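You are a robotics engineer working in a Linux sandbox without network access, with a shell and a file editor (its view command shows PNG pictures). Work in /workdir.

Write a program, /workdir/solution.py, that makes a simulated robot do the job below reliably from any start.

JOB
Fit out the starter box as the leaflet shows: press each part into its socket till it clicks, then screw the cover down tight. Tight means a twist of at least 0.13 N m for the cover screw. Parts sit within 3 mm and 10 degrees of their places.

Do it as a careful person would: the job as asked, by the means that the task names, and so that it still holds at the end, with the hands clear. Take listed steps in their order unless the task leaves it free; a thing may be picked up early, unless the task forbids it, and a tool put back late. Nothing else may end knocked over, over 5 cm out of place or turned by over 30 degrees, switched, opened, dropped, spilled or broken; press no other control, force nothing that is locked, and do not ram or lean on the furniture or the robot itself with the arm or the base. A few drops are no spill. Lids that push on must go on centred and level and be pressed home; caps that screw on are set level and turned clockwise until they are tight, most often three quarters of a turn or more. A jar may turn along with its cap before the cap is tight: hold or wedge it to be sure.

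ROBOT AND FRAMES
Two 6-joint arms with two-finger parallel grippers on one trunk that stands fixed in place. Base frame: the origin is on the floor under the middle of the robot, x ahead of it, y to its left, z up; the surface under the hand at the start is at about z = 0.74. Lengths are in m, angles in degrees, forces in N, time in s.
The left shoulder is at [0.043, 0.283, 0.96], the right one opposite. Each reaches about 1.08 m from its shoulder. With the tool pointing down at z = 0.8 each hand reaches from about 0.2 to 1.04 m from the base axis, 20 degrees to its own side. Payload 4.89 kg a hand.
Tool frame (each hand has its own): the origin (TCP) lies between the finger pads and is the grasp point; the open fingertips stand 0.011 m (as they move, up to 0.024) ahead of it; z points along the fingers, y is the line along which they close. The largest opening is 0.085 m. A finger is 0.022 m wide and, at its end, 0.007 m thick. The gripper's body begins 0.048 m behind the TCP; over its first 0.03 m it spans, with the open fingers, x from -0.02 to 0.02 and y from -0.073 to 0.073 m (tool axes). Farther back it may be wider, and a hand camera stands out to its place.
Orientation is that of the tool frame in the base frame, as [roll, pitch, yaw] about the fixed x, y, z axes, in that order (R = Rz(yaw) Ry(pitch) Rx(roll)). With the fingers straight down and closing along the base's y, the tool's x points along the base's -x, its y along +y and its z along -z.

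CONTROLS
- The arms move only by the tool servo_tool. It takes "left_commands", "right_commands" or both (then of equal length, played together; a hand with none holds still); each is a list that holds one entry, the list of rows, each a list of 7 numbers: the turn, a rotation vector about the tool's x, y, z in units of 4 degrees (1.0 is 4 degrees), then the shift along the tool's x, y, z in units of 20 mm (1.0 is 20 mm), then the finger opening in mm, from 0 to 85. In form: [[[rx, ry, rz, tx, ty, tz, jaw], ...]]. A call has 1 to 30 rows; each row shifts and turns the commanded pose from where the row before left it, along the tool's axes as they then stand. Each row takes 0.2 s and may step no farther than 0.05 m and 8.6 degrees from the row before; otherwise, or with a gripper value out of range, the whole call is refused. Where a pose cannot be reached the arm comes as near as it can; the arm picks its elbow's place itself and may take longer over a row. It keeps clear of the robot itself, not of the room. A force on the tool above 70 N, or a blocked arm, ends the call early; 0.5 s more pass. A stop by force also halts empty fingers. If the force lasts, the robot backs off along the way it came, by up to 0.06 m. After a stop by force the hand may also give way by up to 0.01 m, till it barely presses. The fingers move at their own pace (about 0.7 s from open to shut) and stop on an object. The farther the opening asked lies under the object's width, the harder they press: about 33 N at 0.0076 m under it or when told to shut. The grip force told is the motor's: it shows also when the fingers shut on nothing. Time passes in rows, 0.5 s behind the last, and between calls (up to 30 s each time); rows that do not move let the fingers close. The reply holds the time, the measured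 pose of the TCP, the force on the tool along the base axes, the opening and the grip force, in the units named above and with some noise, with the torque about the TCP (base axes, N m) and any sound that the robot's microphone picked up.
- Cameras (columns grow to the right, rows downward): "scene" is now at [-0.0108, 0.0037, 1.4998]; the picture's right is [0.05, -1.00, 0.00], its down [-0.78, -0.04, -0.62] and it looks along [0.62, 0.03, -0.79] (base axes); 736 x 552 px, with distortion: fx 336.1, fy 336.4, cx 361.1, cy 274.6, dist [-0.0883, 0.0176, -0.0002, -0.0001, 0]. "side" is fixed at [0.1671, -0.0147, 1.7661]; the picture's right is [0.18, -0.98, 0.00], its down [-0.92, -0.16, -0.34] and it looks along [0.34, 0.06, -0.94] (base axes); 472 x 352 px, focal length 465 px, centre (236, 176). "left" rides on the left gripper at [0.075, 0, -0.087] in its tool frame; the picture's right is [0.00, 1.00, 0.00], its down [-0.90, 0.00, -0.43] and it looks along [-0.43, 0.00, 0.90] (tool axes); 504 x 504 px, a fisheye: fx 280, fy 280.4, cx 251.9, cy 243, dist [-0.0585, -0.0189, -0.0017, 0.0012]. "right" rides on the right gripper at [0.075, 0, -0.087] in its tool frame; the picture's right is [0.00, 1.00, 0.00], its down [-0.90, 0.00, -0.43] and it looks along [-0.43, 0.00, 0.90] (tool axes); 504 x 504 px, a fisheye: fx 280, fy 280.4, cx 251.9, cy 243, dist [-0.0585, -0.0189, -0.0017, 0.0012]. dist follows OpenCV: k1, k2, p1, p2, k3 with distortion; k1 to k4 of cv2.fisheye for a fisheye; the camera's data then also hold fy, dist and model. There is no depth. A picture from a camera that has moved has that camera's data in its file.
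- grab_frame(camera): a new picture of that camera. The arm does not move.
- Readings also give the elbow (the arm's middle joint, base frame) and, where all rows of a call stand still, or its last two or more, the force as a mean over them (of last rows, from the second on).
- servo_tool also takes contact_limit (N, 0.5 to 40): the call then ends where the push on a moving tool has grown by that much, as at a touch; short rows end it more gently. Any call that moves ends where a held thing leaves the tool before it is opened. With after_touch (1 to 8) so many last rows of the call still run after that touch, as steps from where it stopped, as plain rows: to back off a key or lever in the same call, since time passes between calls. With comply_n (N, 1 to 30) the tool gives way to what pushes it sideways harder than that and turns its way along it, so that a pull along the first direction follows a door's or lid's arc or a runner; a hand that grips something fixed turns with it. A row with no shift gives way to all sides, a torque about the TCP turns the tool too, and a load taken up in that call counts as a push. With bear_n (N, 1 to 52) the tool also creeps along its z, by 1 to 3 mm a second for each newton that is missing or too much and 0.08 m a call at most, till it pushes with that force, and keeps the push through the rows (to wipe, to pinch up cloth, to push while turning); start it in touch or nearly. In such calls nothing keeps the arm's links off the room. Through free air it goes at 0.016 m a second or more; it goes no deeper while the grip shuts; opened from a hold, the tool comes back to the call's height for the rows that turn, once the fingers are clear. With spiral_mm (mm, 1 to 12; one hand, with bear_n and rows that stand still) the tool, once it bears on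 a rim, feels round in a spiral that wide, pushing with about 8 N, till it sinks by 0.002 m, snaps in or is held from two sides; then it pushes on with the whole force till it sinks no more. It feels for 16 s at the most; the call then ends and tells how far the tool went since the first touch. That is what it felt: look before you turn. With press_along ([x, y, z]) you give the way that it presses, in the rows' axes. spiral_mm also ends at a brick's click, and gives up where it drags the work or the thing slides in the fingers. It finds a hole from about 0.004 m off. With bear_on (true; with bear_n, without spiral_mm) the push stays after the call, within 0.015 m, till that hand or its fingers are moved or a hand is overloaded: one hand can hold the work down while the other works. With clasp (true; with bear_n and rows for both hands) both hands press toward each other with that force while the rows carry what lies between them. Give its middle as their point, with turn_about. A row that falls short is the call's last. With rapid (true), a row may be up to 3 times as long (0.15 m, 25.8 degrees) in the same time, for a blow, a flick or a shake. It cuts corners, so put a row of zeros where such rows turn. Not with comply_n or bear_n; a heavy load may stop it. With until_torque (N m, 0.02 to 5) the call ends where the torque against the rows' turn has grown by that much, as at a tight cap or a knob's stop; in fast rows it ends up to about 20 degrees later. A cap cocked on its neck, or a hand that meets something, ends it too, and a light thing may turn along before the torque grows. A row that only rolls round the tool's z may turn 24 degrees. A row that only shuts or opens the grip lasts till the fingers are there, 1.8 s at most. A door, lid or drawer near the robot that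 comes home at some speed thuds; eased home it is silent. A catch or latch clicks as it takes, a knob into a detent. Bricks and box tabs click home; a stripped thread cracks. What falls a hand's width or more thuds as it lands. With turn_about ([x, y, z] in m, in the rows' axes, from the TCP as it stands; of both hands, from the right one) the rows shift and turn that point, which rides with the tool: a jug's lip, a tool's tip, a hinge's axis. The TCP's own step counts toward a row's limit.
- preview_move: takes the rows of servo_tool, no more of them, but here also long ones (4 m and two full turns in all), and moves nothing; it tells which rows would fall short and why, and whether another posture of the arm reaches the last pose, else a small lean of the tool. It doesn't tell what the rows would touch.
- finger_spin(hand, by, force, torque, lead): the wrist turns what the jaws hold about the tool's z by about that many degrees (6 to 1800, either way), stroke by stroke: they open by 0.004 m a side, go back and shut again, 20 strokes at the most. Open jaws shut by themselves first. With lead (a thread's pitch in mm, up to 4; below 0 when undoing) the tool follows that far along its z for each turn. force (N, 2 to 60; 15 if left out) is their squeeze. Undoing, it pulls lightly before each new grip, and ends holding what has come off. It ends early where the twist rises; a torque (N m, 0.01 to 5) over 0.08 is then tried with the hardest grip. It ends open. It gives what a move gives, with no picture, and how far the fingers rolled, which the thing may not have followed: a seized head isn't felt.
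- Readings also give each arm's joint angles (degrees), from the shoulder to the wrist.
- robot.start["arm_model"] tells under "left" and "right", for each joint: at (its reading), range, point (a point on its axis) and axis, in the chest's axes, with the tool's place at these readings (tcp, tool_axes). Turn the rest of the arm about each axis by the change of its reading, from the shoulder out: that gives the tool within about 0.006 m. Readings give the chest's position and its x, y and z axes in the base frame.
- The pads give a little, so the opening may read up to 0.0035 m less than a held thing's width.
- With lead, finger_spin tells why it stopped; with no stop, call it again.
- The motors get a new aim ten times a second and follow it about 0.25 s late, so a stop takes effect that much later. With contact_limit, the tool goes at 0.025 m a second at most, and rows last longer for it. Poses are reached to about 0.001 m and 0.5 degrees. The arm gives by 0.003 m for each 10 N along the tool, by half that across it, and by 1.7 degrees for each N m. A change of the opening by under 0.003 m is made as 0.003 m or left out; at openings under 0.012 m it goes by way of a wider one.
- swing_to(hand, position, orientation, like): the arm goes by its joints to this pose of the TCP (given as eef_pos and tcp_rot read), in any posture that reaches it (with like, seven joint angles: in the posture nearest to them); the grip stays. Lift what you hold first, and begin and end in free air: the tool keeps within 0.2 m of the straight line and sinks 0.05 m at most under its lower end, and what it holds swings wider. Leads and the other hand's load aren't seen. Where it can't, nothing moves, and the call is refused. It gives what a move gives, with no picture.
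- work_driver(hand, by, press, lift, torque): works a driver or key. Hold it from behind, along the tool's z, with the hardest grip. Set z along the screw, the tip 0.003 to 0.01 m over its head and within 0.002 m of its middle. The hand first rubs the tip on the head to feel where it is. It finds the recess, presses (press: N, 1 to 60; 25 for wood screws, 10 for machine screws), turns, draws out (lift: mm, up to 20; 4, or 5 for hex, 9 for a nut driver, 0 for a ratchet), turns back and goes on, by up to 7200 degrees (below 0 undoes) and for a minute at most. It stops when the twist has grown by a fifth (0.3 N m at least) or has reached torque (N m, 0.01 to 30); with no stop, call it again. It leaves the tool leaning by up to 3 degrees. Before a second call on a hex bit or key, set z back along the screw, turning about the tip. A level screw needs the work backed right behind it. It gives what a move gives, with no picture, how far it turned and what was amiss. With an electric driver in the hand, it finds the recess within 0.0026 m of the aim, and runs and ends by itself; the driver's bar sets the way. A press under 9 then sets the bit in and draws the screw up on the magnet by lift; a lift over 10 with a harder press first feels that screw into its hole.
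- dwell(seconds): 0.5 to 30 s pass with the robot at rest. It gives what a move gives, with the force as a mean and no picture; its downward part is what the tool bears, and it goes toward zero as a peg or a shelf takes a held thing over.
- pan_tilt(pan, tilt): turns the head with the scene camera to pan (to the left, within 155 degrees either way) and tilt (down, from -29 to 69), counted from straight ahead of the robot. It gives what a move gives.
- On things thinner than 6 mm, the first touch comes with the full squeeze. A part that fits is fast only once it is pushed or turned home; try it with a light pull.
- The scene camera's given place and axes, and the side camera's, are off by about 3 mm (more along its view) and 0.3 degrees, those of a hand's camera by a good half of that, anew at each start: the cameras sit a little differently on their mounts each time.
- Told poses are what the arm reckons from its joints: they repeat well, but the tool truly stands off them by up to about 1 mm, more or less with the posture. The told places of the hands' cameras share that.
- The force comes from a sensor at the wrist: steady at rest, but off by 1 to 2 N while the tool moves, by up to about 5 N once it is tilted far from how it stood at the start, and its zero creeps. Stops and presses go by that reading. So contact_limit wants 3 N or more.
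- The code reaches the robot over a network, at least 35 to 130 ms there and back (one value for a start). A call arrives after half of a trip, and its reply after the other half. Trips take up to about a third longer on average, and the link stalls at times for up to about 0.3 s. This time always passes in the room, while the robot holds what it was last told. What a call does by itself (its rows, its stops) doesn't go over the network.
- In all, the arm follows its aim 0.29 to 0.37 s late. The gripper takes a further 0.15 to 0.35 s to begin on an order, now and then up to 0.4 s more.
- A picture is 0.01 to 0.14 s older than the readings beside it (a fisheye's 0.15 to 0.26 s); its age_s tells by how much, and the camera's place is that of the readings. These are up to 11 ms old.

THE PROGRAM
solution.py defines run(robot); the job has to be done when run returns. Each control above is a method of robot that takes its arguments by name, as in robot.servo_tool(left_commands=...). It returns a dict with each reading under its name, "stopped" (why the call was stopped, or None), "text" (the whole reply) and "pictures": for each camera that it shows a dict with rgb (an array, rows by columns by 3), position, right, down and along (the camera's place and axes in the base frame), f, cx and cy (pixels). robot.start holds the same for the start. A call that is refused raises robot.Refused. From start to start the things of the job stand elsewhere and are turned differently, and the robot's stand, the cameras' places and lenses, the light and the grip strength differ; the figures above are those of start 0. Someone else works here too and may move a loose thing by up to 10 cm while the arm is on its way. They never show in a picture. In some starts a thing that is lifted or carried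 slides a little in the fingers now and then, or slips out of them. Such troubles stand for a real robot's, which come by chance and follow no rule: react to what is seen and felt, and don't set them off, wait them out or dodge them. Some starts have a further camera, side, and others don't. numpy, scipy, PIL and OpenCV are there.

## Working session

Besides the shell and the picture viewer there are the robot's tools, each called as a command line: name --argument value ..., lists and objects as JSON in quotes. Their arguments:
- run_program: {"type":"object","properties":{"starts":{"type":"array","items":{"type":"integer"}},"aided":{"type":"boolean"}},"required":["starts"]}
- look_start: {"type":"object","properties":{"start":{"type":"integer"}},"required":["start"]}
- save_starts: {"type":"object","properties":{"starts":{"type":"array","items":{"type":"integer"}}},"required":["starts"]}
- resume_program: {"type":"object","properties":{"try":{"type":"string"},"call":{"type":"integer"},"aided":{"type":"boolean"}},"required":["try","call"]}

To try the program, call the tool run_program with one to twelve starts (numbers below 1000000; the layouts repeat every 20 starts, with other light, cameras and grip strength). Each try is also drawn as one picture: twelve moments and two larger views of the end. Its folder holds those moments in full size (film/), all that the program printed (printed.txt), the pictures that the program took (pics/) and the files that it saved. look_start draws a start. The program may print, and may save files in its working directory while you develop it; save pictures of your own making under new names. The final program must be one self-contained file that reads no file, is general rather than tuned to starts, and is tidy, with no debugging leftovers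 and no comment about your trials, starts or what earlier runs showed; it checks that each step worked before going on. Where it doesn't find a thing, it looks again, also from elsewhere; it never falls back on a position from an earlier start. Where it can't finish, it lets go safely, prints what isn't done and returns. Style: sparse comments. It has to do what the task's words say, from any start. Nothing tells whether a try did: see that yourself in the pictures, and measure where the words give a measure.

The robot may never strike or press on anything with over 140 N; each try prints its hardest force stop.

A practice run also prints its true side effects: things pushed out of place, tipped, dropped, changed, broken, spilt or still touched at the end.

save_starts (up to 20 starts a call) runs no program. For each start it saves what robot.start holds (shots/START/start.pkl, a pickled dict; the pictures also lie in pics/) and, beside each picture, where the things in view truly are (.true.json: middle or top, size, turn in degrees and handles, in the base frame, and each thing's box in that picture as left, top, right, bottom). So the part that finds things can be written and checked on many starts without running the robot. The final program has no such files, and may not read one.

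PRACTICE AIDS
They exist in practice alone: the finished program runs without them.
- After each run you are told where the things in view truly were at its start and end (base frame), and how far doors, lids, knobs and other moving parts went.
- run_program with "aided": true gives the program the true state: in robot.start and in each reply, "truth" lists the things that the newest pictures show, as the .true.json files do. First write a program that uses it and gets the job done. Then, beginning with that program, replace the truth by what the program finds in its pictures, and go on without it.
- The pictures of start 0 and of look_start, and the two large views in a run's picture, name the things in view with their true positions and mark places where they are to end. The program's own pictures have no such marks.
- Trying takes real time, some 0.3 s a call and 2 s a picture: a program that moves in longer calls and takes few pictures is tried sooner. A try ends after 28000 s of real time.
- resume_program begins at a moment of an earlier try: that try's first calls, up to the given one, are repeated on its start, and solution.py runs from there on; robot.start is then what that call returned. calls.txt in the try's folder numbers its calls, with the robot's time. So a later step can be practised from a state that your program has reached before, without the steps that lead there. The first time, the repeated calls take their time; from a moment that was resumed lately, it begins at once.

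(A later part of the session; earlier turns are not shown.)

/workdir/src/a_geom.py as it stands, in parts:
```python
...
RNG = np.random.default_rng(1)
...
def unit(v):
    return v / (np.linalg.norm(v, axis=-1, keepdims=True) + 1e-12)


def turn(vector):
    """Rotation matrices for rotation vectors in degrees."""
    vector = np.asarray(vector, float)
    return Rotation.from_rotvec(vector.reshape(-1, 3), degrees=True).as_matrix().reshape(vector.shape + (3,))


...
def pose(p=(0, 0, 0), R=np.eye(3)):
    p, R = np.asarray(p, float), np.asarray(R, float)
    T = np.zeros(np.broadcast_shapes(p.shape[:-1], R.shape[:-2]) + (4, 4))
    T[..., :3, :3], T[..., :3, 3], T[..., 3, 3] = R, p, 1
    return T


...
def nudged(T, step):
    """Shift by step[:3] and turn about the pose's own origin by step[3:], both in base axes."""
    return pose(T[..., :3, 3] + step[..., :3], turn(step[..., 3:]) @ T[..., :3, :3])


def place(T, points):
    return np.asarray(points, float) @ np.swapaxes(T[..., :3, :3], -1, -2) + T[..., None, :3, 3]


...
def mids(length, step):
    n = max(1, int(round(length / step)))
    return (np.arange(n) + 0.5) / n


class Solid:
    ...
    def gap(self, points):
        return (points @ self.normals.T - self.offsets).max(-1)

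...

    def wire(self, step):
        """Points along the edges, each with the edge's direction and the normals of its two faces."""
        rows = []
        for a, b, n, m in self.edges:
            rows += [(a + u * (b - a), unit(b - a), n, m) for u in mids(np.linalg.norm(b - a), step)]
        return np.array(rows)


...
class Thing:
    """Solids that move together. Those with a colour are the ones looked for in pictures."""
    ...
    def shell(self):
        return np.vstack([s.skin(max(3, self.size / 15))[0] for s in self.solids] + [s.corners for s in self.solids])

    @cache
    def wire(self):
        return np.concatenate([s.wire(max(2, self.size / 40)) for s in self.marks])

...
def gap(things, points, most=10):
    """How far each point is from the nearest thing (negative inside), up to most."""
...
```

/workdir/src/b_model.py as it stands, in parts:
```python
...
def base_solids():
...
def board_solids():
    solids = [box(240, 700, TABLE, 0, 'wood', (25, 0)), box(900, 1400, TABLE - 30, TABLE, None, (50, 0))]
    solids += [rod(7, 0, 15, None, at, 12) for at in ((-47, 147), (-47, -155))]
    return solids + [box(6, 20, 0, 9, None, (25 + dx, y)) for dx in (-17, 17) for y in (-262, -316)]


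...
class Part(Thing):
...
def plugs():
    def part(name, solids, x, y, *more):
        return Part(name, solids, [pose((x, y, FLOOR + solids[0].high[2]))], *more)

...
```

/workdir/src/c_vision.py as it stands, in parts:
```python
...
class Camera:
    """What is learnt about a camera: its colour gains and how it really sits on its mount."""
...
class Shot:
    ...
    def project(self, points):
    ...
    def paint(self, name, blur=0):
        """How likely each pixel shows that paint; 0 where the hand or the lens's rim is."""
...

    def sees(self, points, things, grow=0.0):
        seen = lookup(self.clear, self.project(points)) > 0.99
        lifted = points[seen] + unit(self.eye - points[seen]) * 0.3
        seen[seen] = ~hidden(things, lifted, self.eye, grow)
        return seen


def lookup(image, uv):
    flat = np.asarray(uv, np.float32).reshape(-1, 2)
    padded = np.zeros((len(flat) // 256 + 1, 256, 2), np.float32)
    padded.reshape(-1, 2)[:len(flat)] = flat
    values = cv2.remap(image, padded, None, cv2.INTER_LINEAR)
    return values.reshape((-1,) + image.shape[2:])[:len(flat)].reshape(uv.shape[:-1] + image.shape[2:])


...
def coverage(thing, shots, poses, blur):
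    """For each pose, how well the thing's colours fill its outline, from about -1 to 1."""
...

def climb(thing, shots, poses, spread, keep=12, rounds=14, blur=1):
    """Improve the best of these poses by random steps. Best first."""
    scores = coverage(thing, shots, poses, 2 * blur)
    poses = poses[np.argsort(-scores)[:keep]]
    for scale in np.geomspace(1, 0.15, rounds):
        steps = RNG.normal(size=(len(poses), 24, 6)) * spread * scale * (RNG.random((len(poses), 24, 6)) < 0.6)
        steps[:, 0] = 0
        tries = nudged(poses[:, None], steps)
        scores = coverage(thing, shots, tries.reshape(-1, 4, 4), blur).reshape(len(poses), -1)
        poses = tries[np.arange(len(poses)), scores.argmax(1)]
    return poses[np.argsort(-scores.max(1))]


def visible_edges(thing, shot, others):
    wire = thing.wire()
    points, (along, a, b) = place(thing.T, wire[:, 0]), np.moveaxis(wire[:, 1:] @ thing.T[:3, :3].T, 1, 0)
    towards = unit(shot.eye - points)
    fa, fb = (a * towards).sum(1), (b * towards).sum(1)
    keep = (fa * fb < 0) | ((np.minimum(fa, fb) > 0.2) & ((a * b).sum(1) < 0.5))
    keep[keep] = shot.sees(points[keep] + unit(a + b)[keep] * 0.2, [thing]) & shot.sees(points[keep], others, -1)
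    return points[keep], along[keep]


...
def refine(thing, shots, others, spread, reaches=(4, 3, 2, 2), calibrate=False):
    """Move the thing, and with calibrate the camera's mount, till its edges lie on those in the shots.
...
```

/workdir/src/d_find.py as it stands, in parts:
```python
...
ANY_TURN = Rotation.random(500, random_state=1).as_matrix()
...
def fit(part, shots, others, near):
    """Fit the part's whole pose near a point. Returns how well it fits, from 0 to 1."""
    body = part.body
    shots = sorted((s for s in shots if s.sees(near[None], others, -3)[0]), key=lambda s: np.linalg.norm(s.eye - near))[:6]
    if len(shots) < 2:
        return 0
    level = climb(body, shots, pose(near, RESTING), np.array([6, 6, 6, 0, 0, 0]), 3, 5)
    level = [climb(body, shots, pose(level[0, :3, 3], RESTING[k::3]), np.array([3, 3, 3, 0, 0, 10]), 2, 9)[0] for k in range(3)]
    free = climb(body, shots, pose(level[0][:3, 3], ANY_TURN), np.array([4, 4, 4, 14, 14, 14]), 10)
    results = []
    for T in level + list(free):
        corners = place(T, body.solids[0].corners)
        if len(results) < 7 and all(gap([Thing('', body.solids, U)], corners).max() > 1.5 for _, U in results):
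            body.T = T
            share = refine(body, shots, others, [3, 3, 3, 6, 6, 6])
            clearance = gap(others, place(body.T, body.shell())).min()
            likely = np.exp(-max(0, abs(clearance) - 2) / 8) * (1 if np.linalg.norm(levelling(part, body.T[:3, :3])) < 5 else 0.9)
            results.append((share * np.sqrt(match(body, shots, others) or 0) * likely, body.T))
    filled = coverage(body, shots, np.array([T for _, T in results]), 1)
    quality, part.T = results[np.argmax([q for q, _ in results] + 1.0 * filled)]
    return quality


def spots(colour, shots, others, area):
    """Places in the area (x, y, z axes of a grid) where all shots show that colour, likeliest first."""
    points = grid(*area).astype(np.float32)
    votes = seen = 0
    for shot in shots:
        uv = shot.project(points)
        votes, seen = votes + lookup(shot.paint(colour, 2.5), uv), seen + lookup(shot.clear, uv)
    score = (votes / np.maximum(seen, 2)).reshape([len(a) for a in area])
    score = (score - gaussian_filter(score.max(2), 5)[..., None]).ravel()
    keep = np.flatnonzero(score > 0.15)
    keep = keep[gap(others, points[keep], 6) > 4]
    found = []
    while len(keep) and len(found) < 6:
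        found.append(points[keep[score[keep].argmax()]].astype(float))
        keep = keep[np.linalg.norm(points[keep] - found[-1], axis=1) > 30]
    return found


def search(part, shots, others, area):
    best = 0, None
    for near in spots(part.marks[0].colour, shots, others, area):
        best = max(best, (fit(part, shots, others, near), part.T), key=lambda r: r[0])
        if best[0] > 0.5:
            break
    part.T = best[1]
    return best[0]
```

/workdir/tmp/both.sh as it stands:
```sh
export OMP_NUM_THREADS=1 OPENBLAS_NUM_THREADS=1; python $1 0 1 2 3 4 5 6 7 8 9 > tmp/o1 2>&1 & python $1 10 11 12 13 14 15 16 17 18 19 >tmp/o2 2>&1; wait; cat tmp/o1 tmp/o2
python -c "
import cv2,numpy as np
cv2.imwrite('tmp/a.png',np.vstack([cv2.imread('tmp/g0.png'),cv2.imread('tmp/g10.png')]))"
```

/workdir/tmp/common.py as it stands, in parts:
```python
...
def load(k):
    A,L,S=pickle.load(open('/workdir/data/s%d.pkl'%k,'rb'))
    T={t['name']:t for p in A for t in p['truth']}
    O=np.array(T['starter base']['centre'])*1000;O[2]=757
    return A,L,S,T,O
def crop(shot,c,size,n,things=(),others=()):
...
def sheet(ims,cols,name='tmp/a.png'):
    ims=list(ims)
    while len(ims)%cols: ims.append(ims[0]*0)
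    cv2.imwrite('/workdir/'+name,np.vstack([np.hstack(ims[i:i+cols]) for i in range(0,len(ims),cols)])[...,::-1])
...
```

View /workdir/tmp/a.png

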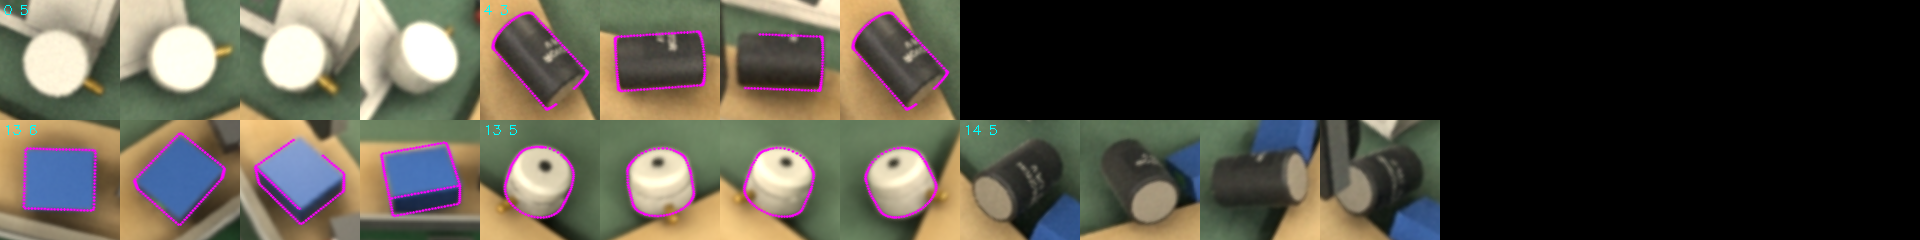

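```bash
cd /workdir && cat > tmp/t8.py <<'E'
exec(open('tmp/common.py').read())
cals=pickle.load(open('tmp/cals.pkl','rb')); G={**pickle.load(open('tmp/gt0.pkl','rb')),**pickle.load(open('tmp/gt10.pkl','rb'))}
for k,n in ((0,'air switch'),(14,'capacitor'),(7,'breaker'),(9,'breaker'),(8,'capacitor'),(13,'breaker'),(10,'surge module')):
    A,L,S,T,O=load(k)
    cam=Camera(); cam.mount,cam.gain,B=cals[k,0]
    base=Thing('base',base_solids(),B); board=Thing('board',board_solids(),B)
    shots=[Shot(p,cam,True) for p in A[4:11]]
    lf=T['starter box leaflet']; leaf=Thing('leaflet',LEAFLET,pose(np.r_[np.array(lf['centre'][:2])*1000,740],turn(Z*(lf['yaw']+90))))
    others=[base,board,leaf]
    area=[O[0]+np.arange(-260,260,6),O[1]+np.arange(-480,300,6),O[2]+np.arange(-9,30,9)]
    t={p.name:p for p in plugs()}[n]; print(k,n,G[k,n][:3,3]-O, gap([leaf],place(G[k,n],t.shell())).min())
    for near in spots(t.marks[0].colour,shots,others,area)+[G[k,n][:3,3]]: print('   ',near-O,'%.2f'%fit(t,shots,others,near))
E
python tmp/t8.py
```

```text
0 air switch [ 189.21 -277.77    2.64] 4.629155893824645
    [-74.   0.  18.] 0.08
    [ 118. -438.    0.] 0.03
    [64. 30. 27.] 0.00
    [-74. -42.  18.] 0.11
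    [  88. -450.    9.] 0.00
    [64. 66. 27.] 0.14
    [ 189.21 -277.77    2.64] 0.15
14 capacitor [ 167.06 -247.07    7.4 ] 10.0
    [ -44. -156.   27.] 0.10
    [ 184. -240.    9.] 0.06
    [ 160. -246.   27.] 0.06
    [-50. 138.  27.] 0.18
    [208.  72.  18.] 0.00
    [ 232. -150.   27.] 0.00
    [ 167.06 -247.07    7.4 ] 0.08
7 breaker [ 176.34 -115.5    -9.6 ] 5.273098206164562
    [ -50. -156.   27.] 0.16
    [ 166. -120.    0.] 0.56
    [ 130. -480.    0.] 0.15
    [ 208. -264.    0.] 0.13
    [ 172. -252.    9.] 0.13
    [  28. -480.    0.] 0.05
    [ 176.34 -115.5    -9.6 ] 0.56
9 breaker [122.24 -54.04   7.51] 10.0
    [ -50. -156.   27.] 0.18
    [118. -60.  18.] 0.47
    [ 130. -480.    0.] 0.14
    [ 178. -348.    9.] 0.24
    [  28. -480.    0.] 0.03
    [ 124. -438.    0.] 0.05
    [122.24 -54.04   7.51] 0.47
8 capacitor [ 134.34 -378.68   -0.6 ] 10.0
    [ -44. -156.   27.] 0.09
    [ 142. -402.   -9.] 0.49
    [ 142. -360.    9.] 0.48
    [ 124. -390.   27.] 0.49
    [-50. 138.  27.] 0.16
    [208. -90.  27.] 0.03
    [ 134.34 -378.68   -0.6 ] 0.49
13 breaker [ 113.65 -111.14    7.2 ] 10.0
    [ -50. -156.   27.] 0.16
    [ 118. -120.    9.] 0.50
    [  10. -222.   27.] 0.24
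    [ 130. -480.    0.] 0.13
    [   4. -192.   27.] 0.25
    [  28. -480.    0.] 0.04
    [ 113.65 -111.14    7.2 ] 0.50
10 surge module [  32.67 -381.66   -9.55] 10.0
    [  40. -450.   27.] 0.05
    [  40. -366.    0.] 0.67
    [ 172. -480.   -9.] 0.07
    [  22. -390.    9.] 0.75
    [  16. -480.   -9.] 0.23
    [ 154. -450.   -9.] 0.06
    [  32.67 -381.66   -9.55] 0.67
```

```bash
cd /workdir && python - <<'E'
s=open('src/c_vision.py').read()
s=s.replace('''    def sees(self''','''    def ridges(self, blur):
        if blur not in self.maps:
            slope = np.sqrt(sum((cv2.Sobel(self.rgb * self.camera.gain, -1, dx, 1 - dx) ** 2).sum(2) for dx in (0, 1))) / 8
            self.maps[blur] = cv2.GaussianBlur(slope / (slope + 14) * self.clear, (0, 0), blur)
        return self.maps[blur]

    def sees(self''')
a=s.index("def climb"); b=s.index("def visible_edges")
s=s[:a]+'''def outlining(thing, shots, poses, blur):
    """For each pose, how much contrast there is along the thing's outline."""
    wire, score = thing.wire(max(5, thing.size / 12)), 0
    for shot in shots:
        towards = np.einsum('nij,ni->nj', poses[:, :3, :3], unit(shot.eye - poses[:, :3, 3]))
        i, k = np.nonzero((towards @ wire[:, 2].T) * (towards @ wire[:, 3].T) < 0)
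        points = np.einsum('nij,nj->ni', poses[i, :3, :3], wire[k, 0]) + poses[i, :3, 3]
        values, lengths = lookup(shot.ridges(blur), shot.project(points.astype(np.float32))), np.linalg.norm(wire[k, 1], axis=1)
        score += np.bincount(i, values * lengths, len(poses)) / (np.bincount(i, lengths, len(poses)) + 1e-6)
    return score / len(shots)


def climb(thing, shots, others, poses, spread, keep, rounds):
    """Improve the best of these poses by random steps of that spread. Best first."""
    def merit(poses, blur):
        sunk = -gap(others, place(poses, thing.solids[0].corners[::1 + len(thing.solids[0].corners) // 24]), 0).min(1)
        return coverage(thing, shots, poses, blur) + 2 * outlining(thing, shots, poses, blur) - 0.04 * np.maximum(sunk - 2, 0)

    poses = poses[np.argsort(-merit(poses, 2))[:keep]]
    for scale in np.geomspace(1, 0.15, rounds):
        steps = RNG.normal(size=(len(poses), 20, 6)) * spread * scale * (RNG.random((len(poses), 20, 6)) < 0.6)
        steps[:, 0] = 0
        tries = nudged(poses[:, None], steps)
        scores = merit(tries.reshape(-1, 4, 4), 2 if scale > 0.5 else 1).reshape(len(poses), -1)
        poses = tries[np.arange(len(poses)), scores.argmax(1)]
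    return poses[np.argsort(-scores.max(1))]


'''+s[b:]
s=s.replace("    wire = thing.wire()\n","    wire = thing.wire(max(2, thing.size / 40))\n").replace("points[keep], along[keep]","points[keep], unit(along[keep])")
open('src/c_vision.py','w').write(s)
s=open('src/a_geom.py').read()
s=s.replace("""    def wire(self):
        return np.concatenate([s.wire(max(2, self.size / 40)) for s in self.marks])""","""    def wire(self, step):
        return np.concatenate([s.wire(step) for s in self.marks])""")
s=s.replace("""each with the edge's direction and""","""each with its stretch of the edge and""")
s=s.replace("""            rows += [(a + u * (b - a), unit(b - a), n, m) for u in mids(np.linalg.norm(b - a), step)]""","""            us = mids(np.linalg.norm(b - a), step)
            rows += [(a + u * (b - a), (b - a) / len(us), n, m) for u in us]""")
open('src/a_geom.py','w').write(s)
s=open('src/d_find.py').read()
s=s.replace("climb(body, shots, ","climb(body, shots, others, ").replace("np.array([4, 4, 4, 14, 14, 14]), 10)","np.array([4, 4, 4, 14, 14, 14]), 10, 14)")
s=s.replace("pose(level[0][:3, 3], ANY_TURN)","pose(level[0][:3, 3] + RNG.normal(0, 3, (len(ANY_TURN), 3)), ANY_TURN)")
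s=s.replace("def spots(colour,","def spots(part,").replace("show that colour","show the part's colour").replace("shot.paint(colour, 2.5)","shot.paint(part.solids[0].colour, 2.5)").replace("spots(part.marks[0].colour,","spots(part,")
a=s.index("    score = (votes /"); b=s.index("    found = []")
s=s[:a]+'''    score, room = (votes / np.maximum(seen, 2)) ** 2, part.half.min() - 3
    score[score > 0.05] *= gap(others, points[score > 0.05], room + 1) > room
    score = score.reshape([len(a) for a in area])
    score = (score - 0.7 * gaussian_filter(score.max(2), 5)[..., None]).ravel()
    keep = np.flatnonzero(score > 0.08)
'''+s[b:]
open('src/d_find.py','w').write(s)
E
sed -i 's/spots(t.marks\[0\].colour,/spots(t,/; s/,(7,.breaker.).*:$/):/' tmp/t8.py; python tmp/t8.py; sh tmp/both.sh tmp/t2.py
```

```text
0 air switch [ 189.21 -277.77    2.64] 4.629155893824645
    [196.  48.   9.] 0.18
    [ 220. -252.   27.] 0.49
    [208. -54.  27.] 0.13
    [ 214. -282.   27.] 0.52
    [196.  96.   9.] 0.23
    [ 196. -210.    9.] 0.17
    [ 189.21 -277.77    2.64] 0.49
14 capacitor [ 167.06 -247.07    7.4 ] 10.0
    [ 184. -240.    9.] 0.35
    [ 160. -246.   27.] 0.34
    [ 34. 168.  18.] 0.20
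    [-32. 162.  18.] 0.16
    [208.  72.  18.] 0.22
    [ 64. 162.  18.] 0.29
    [ 167.06 -247.07    7.4 ] 0.33
 0 12s
 1 6s
 2 6s
 3 | cap 0.49 3.7 9s
 4 | cap 0.54 2.4 7s
 5 8s
 6 7s
 7 10s
 8 | cap 0.50 2.7 9s
 9 | cap 0.49 2.8 9s
green jumper [0.64 0.67 0.72 0.72 0.74 0.74 0.76 0.77 0.77 0.78]
yellow jumper [0.63 0.63 0.64 0.65 0.66 0.67 0.69 0.71 0.71 0.75]
red jumper [0.66 0.68 0.69 0.71 0.73 0.74 0.75 0.78 0.79 0.85]
relay [0.53 0.56 0.6  0.64 0.65 0.67 0.67 0.69 0.72 0.74]
surge module [0.61 0.64 0.66 0.7  0.71 0.74 0.74 0.75 0.75 0.76]
air switch [0.51 0.51 0.59 0.6  0.65 0.66 0.68 0.69 0.7  0.72]
capacitor [0.42 0.48 0.49 0.49 0.5  0.51 0.51 0.52 0.54 0.56]
breaker [0.46 0.52 0.55 0.55 0.59 0.6  0.65 0.65 0.73 0.75]
10 11s
11 9s
12 8s
13 | air 0.59 2.5 11s
14 | sur 0.33 150.1 | cap 0.35 2.7 11s
15 8s
16 8s
17 7s
18 | sur 0.34 129.4 6s
19 6s
green jumper [0.59 0.6  0.61 0.71 0.73 0.74 0.75 0.78 0.79 0.8 ]
yellow jumper [0.56 0.67 0.69 0.7  0.71 0.71 0.74 0.75 0.77 0.81]
red jumper [0.6  0.66 0.69 0.75 0.76 0.76 0.77 0.77 0.8  0.82]
relay [0.54 0.57 0.6  0.61 0.63 0.67 0.67 0.68 0.69 0.69]
surge module [0.33 0.34 0.61 0.69 0.73 0.74 0.75 0.78 0.78 0.79]
air switch [0.53 0.56 0.56 0.59 0.63 0.63 0.65 0.68 0.71 0.75]
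capacitor [0.35 0.45 0.46 0.47 0.47 0.48 0.5  0.5  0.53 0.6 ]
breaker [0.46 0.52 0.54 0.57 0.6  0.67 0.67 0.67 0.69 0.7 ]
```

```bash
cd /workdir && cat > tmp/t9.py <<'E'
exec(open('tmp/common.py').read())
cals=pickle.load(open('tmp/cals.pkl','rb'))
k=2
A,L,S,T,O=load(k); cam=Camera(); cam.mount,cam.gain,B=cals[k,1]
R,L2,_=pickle.load(open('runs/007_start2/e5.pkl','rb'))
shots=[Shot(p,cam,True) for p in L2[:7]]
cover=Thing('cover',[box(70,18,62,82,'white'),box(227,137,0,62,'white'),rod(4,62,62.1,'grey',(98,0),12),rod(4,62,62.1,'grey',(-98,0),12)],B@pose((25,245,0)))
print(refine(cover,shots,[],[2,2,0,0,0,1]),cover.T[:3,3]-B[:3,3])
ims=[crop(shots[i],cover.T[:3,3]+[0,0,50],270,640,[cover]) for i in (0,2,3)]
cam=Camera(); cam.mount,cam.gain,B=cals[k,0]; shots=[Shot(p,cam,True) for p in A[:11]+R]
fuse=Thing('f',[rod(7,-12.5,12.5,'cream'),rod(7,12.5,25.5,'brass'),rod(7,-25.5,-12.5,'brass')],B@pose((25,-262,11),turn(90*Y)))
screw=Thing('s',[rod(11,-7,7,'black'),rod(3,-20,-7,'white',n=8)],B@pose((-47,-155,22)))
post=Thing('p',[rod(6.5,52,72,'brass',(0,-98)),rod(2.5,72,72.1,'black',(0,-98),12)],B.copy())
board=Thing('b',[box(6,20,0,9,'grey',(25+dx,-262)) for dx in(-17,17)]+[rod(7,0,15,'grey',(-47,-155))],B)
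frame=Thing('b',[box(138,228,0,11,'white')],B)
small=[]
for t,c,sz in ((fuse,fuse.T[:3,3],75),(screw,screw.T[:3,3],50),(post,place(B,[[0,-98,55]])[0],70),(frame,place(B,[[-60,-105,5]])[0],70)):
    sh=sorted((s for s in shots if s.sees(c[None],[])[0]),key=lambda s:np.linalg.norm(s.eye-c))[:6]
    U=t.T.copy(); print(refine(t,sh,[],[1,1,1,0,0,0]) if t is not frame else 0,t.T[:3,3]-U[:3,3])
    small+=[crop(s,c,sz,320,[t,board],[t,board]) for s in sh]
cv2.imwrite('tmp/a.png',np.vstack([np.hstack(ims)]+[np.hstack(small[i:i+6]) for i in range(0,24,6)])[...,::-1])
E
python tmp/t9.py
```

```text
0.21144657222867974 [ 25.52 245.15   0.  ]
0.4598237472572016 [ 0.   -0.1  -0.23]
0.3864565621442336 [-0.4  -0.13 -0.47]
0.39341720153946896 [-0.31 -0.05 -0.66]
0 [0. 0. 0.]
```

View /workdir/tmp/a.png

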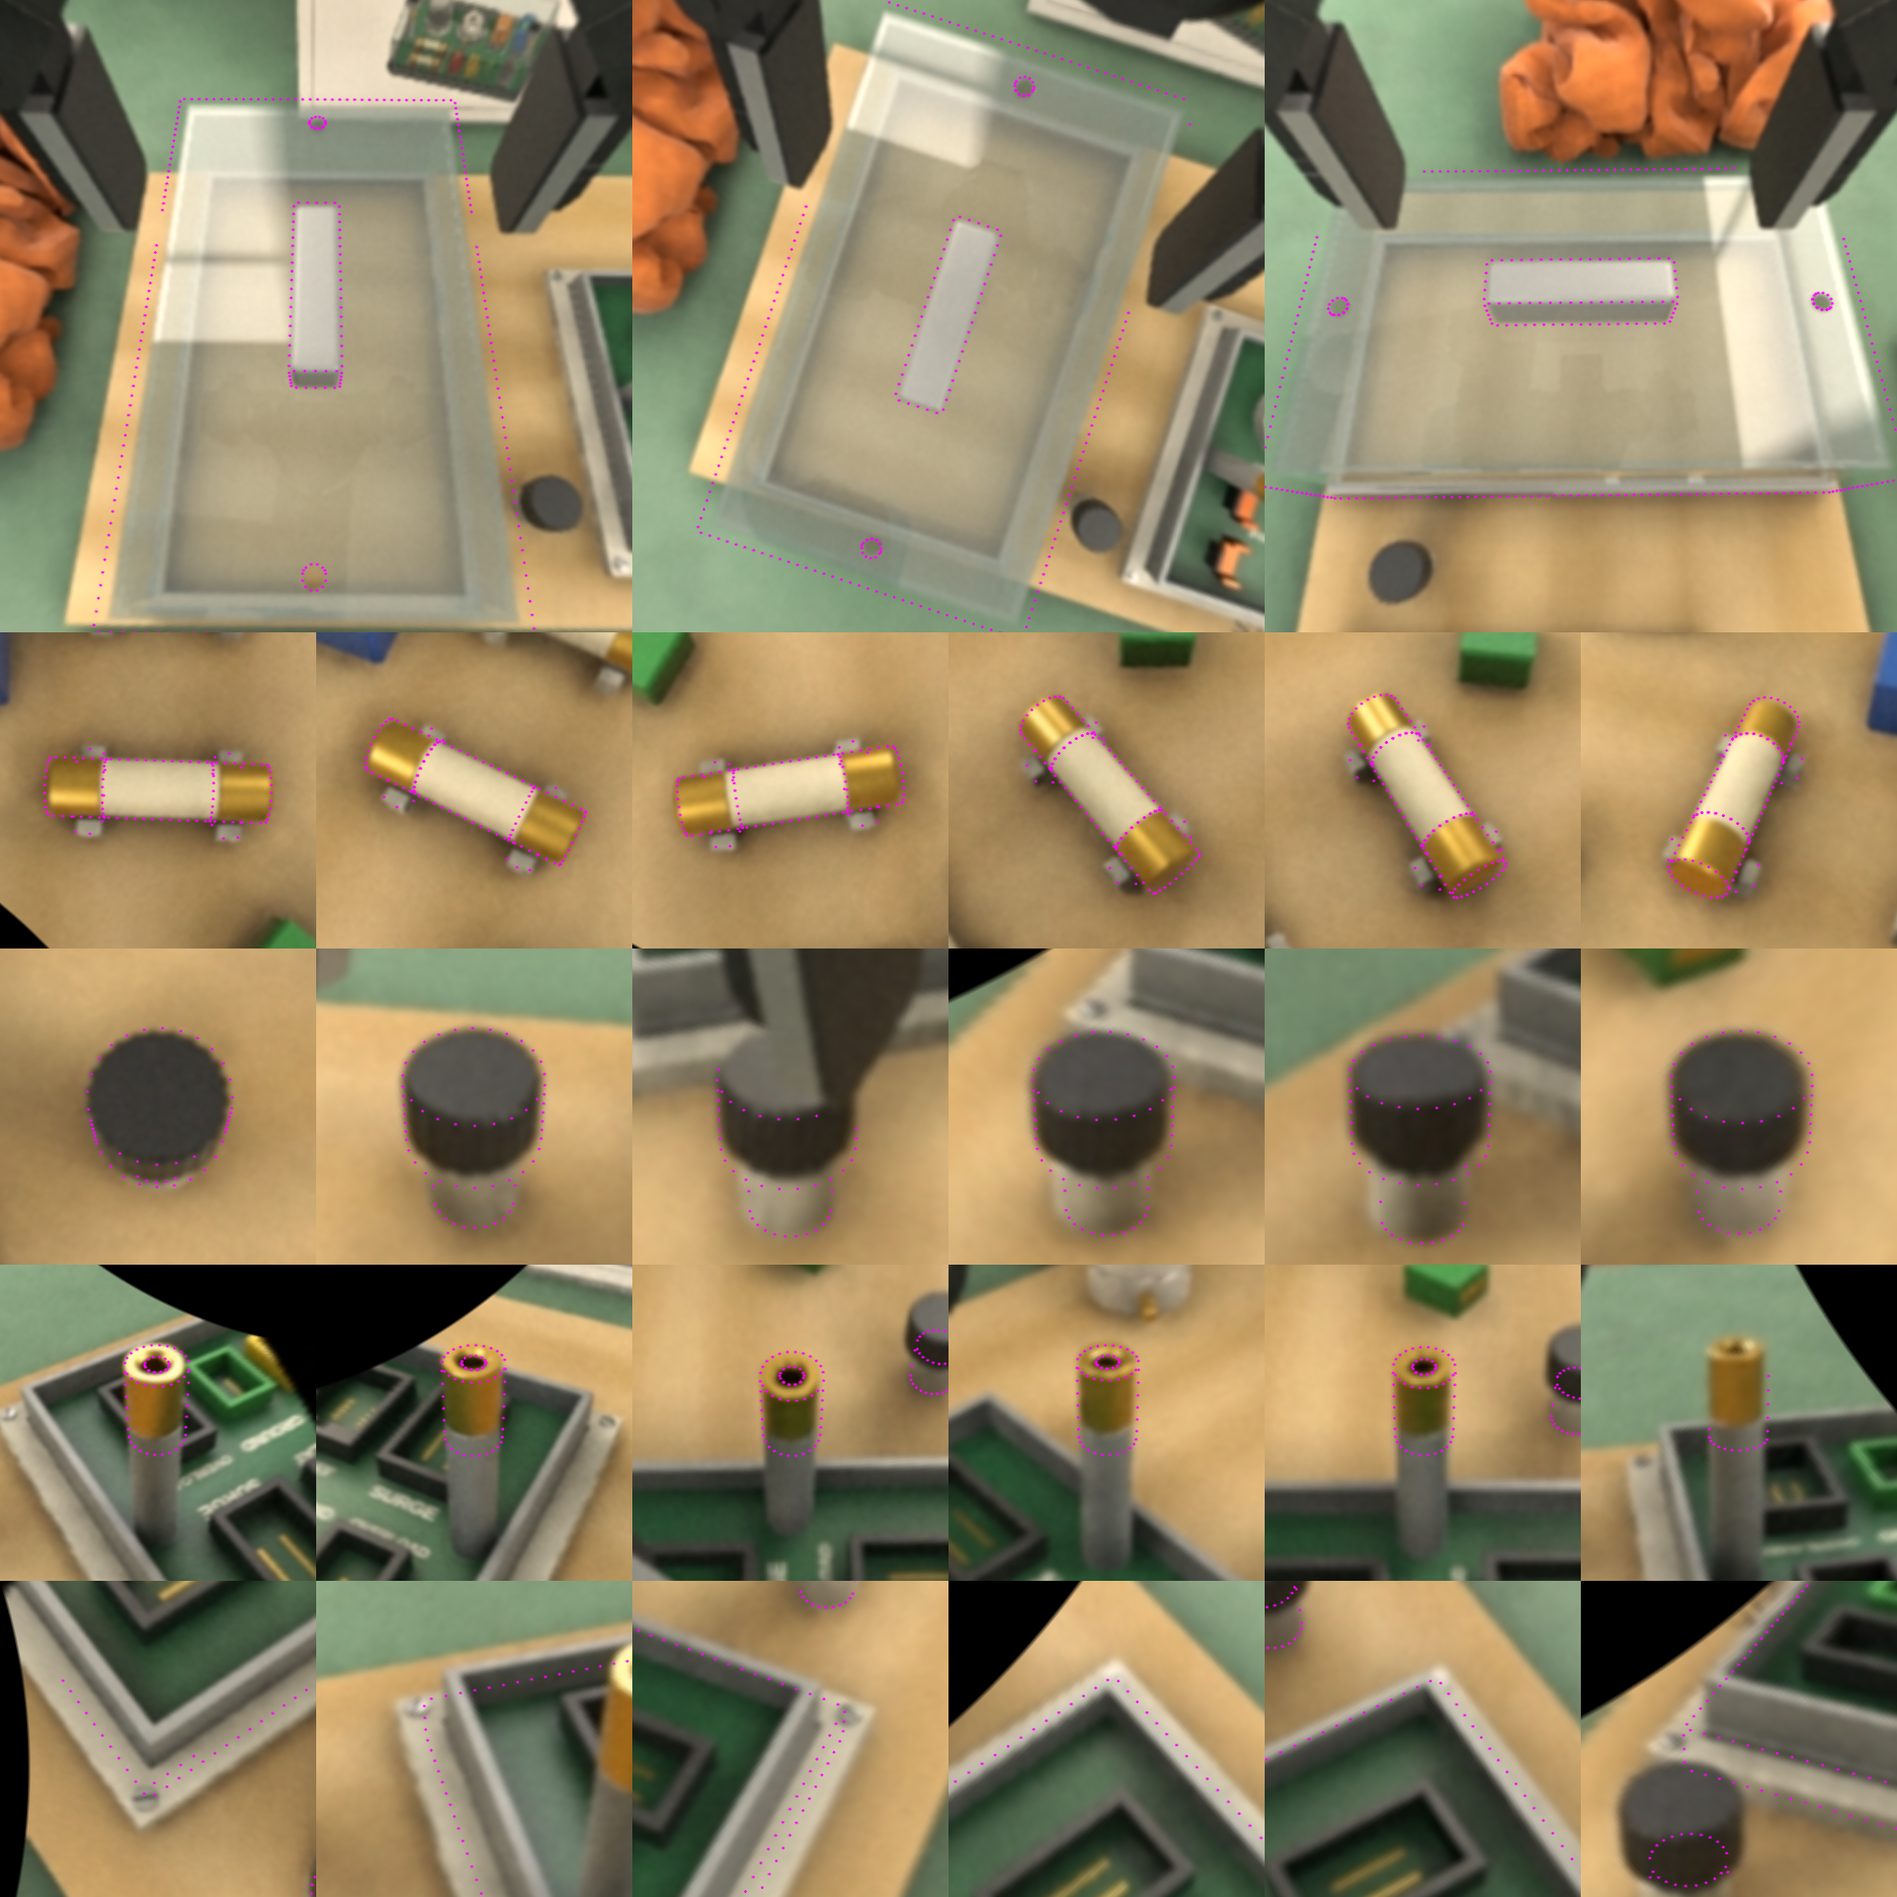

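```bash
cd /workdir && cat > tmp/v.py <<'E'
exec(open('tmp/common.py').read())
ims=[]
for k in (12,13):
    A,L,S,T,O=load(k); s=Shot(A[11],Camera())
    im=A[11]['rgb'].copy()
    for x in range(-500,601,100):
        for y in range(-1000,1001,100):
            u=s.project(np.array([O+[x,y,-17]]))[0]
            cv2.circle(im,(int(u[0]),int(u[1])),2,(255,0,0) if x%500==0 or y%500==0 else (255,255,0),-1)
    ims.append(cv2.resize(im,None,fx=1.35,fy=1.35)); print(O)
sheet(ims,2)
E
python tmp/v.py
```

```text
[545. -55. 757.]
[645.  95. 757.]
```

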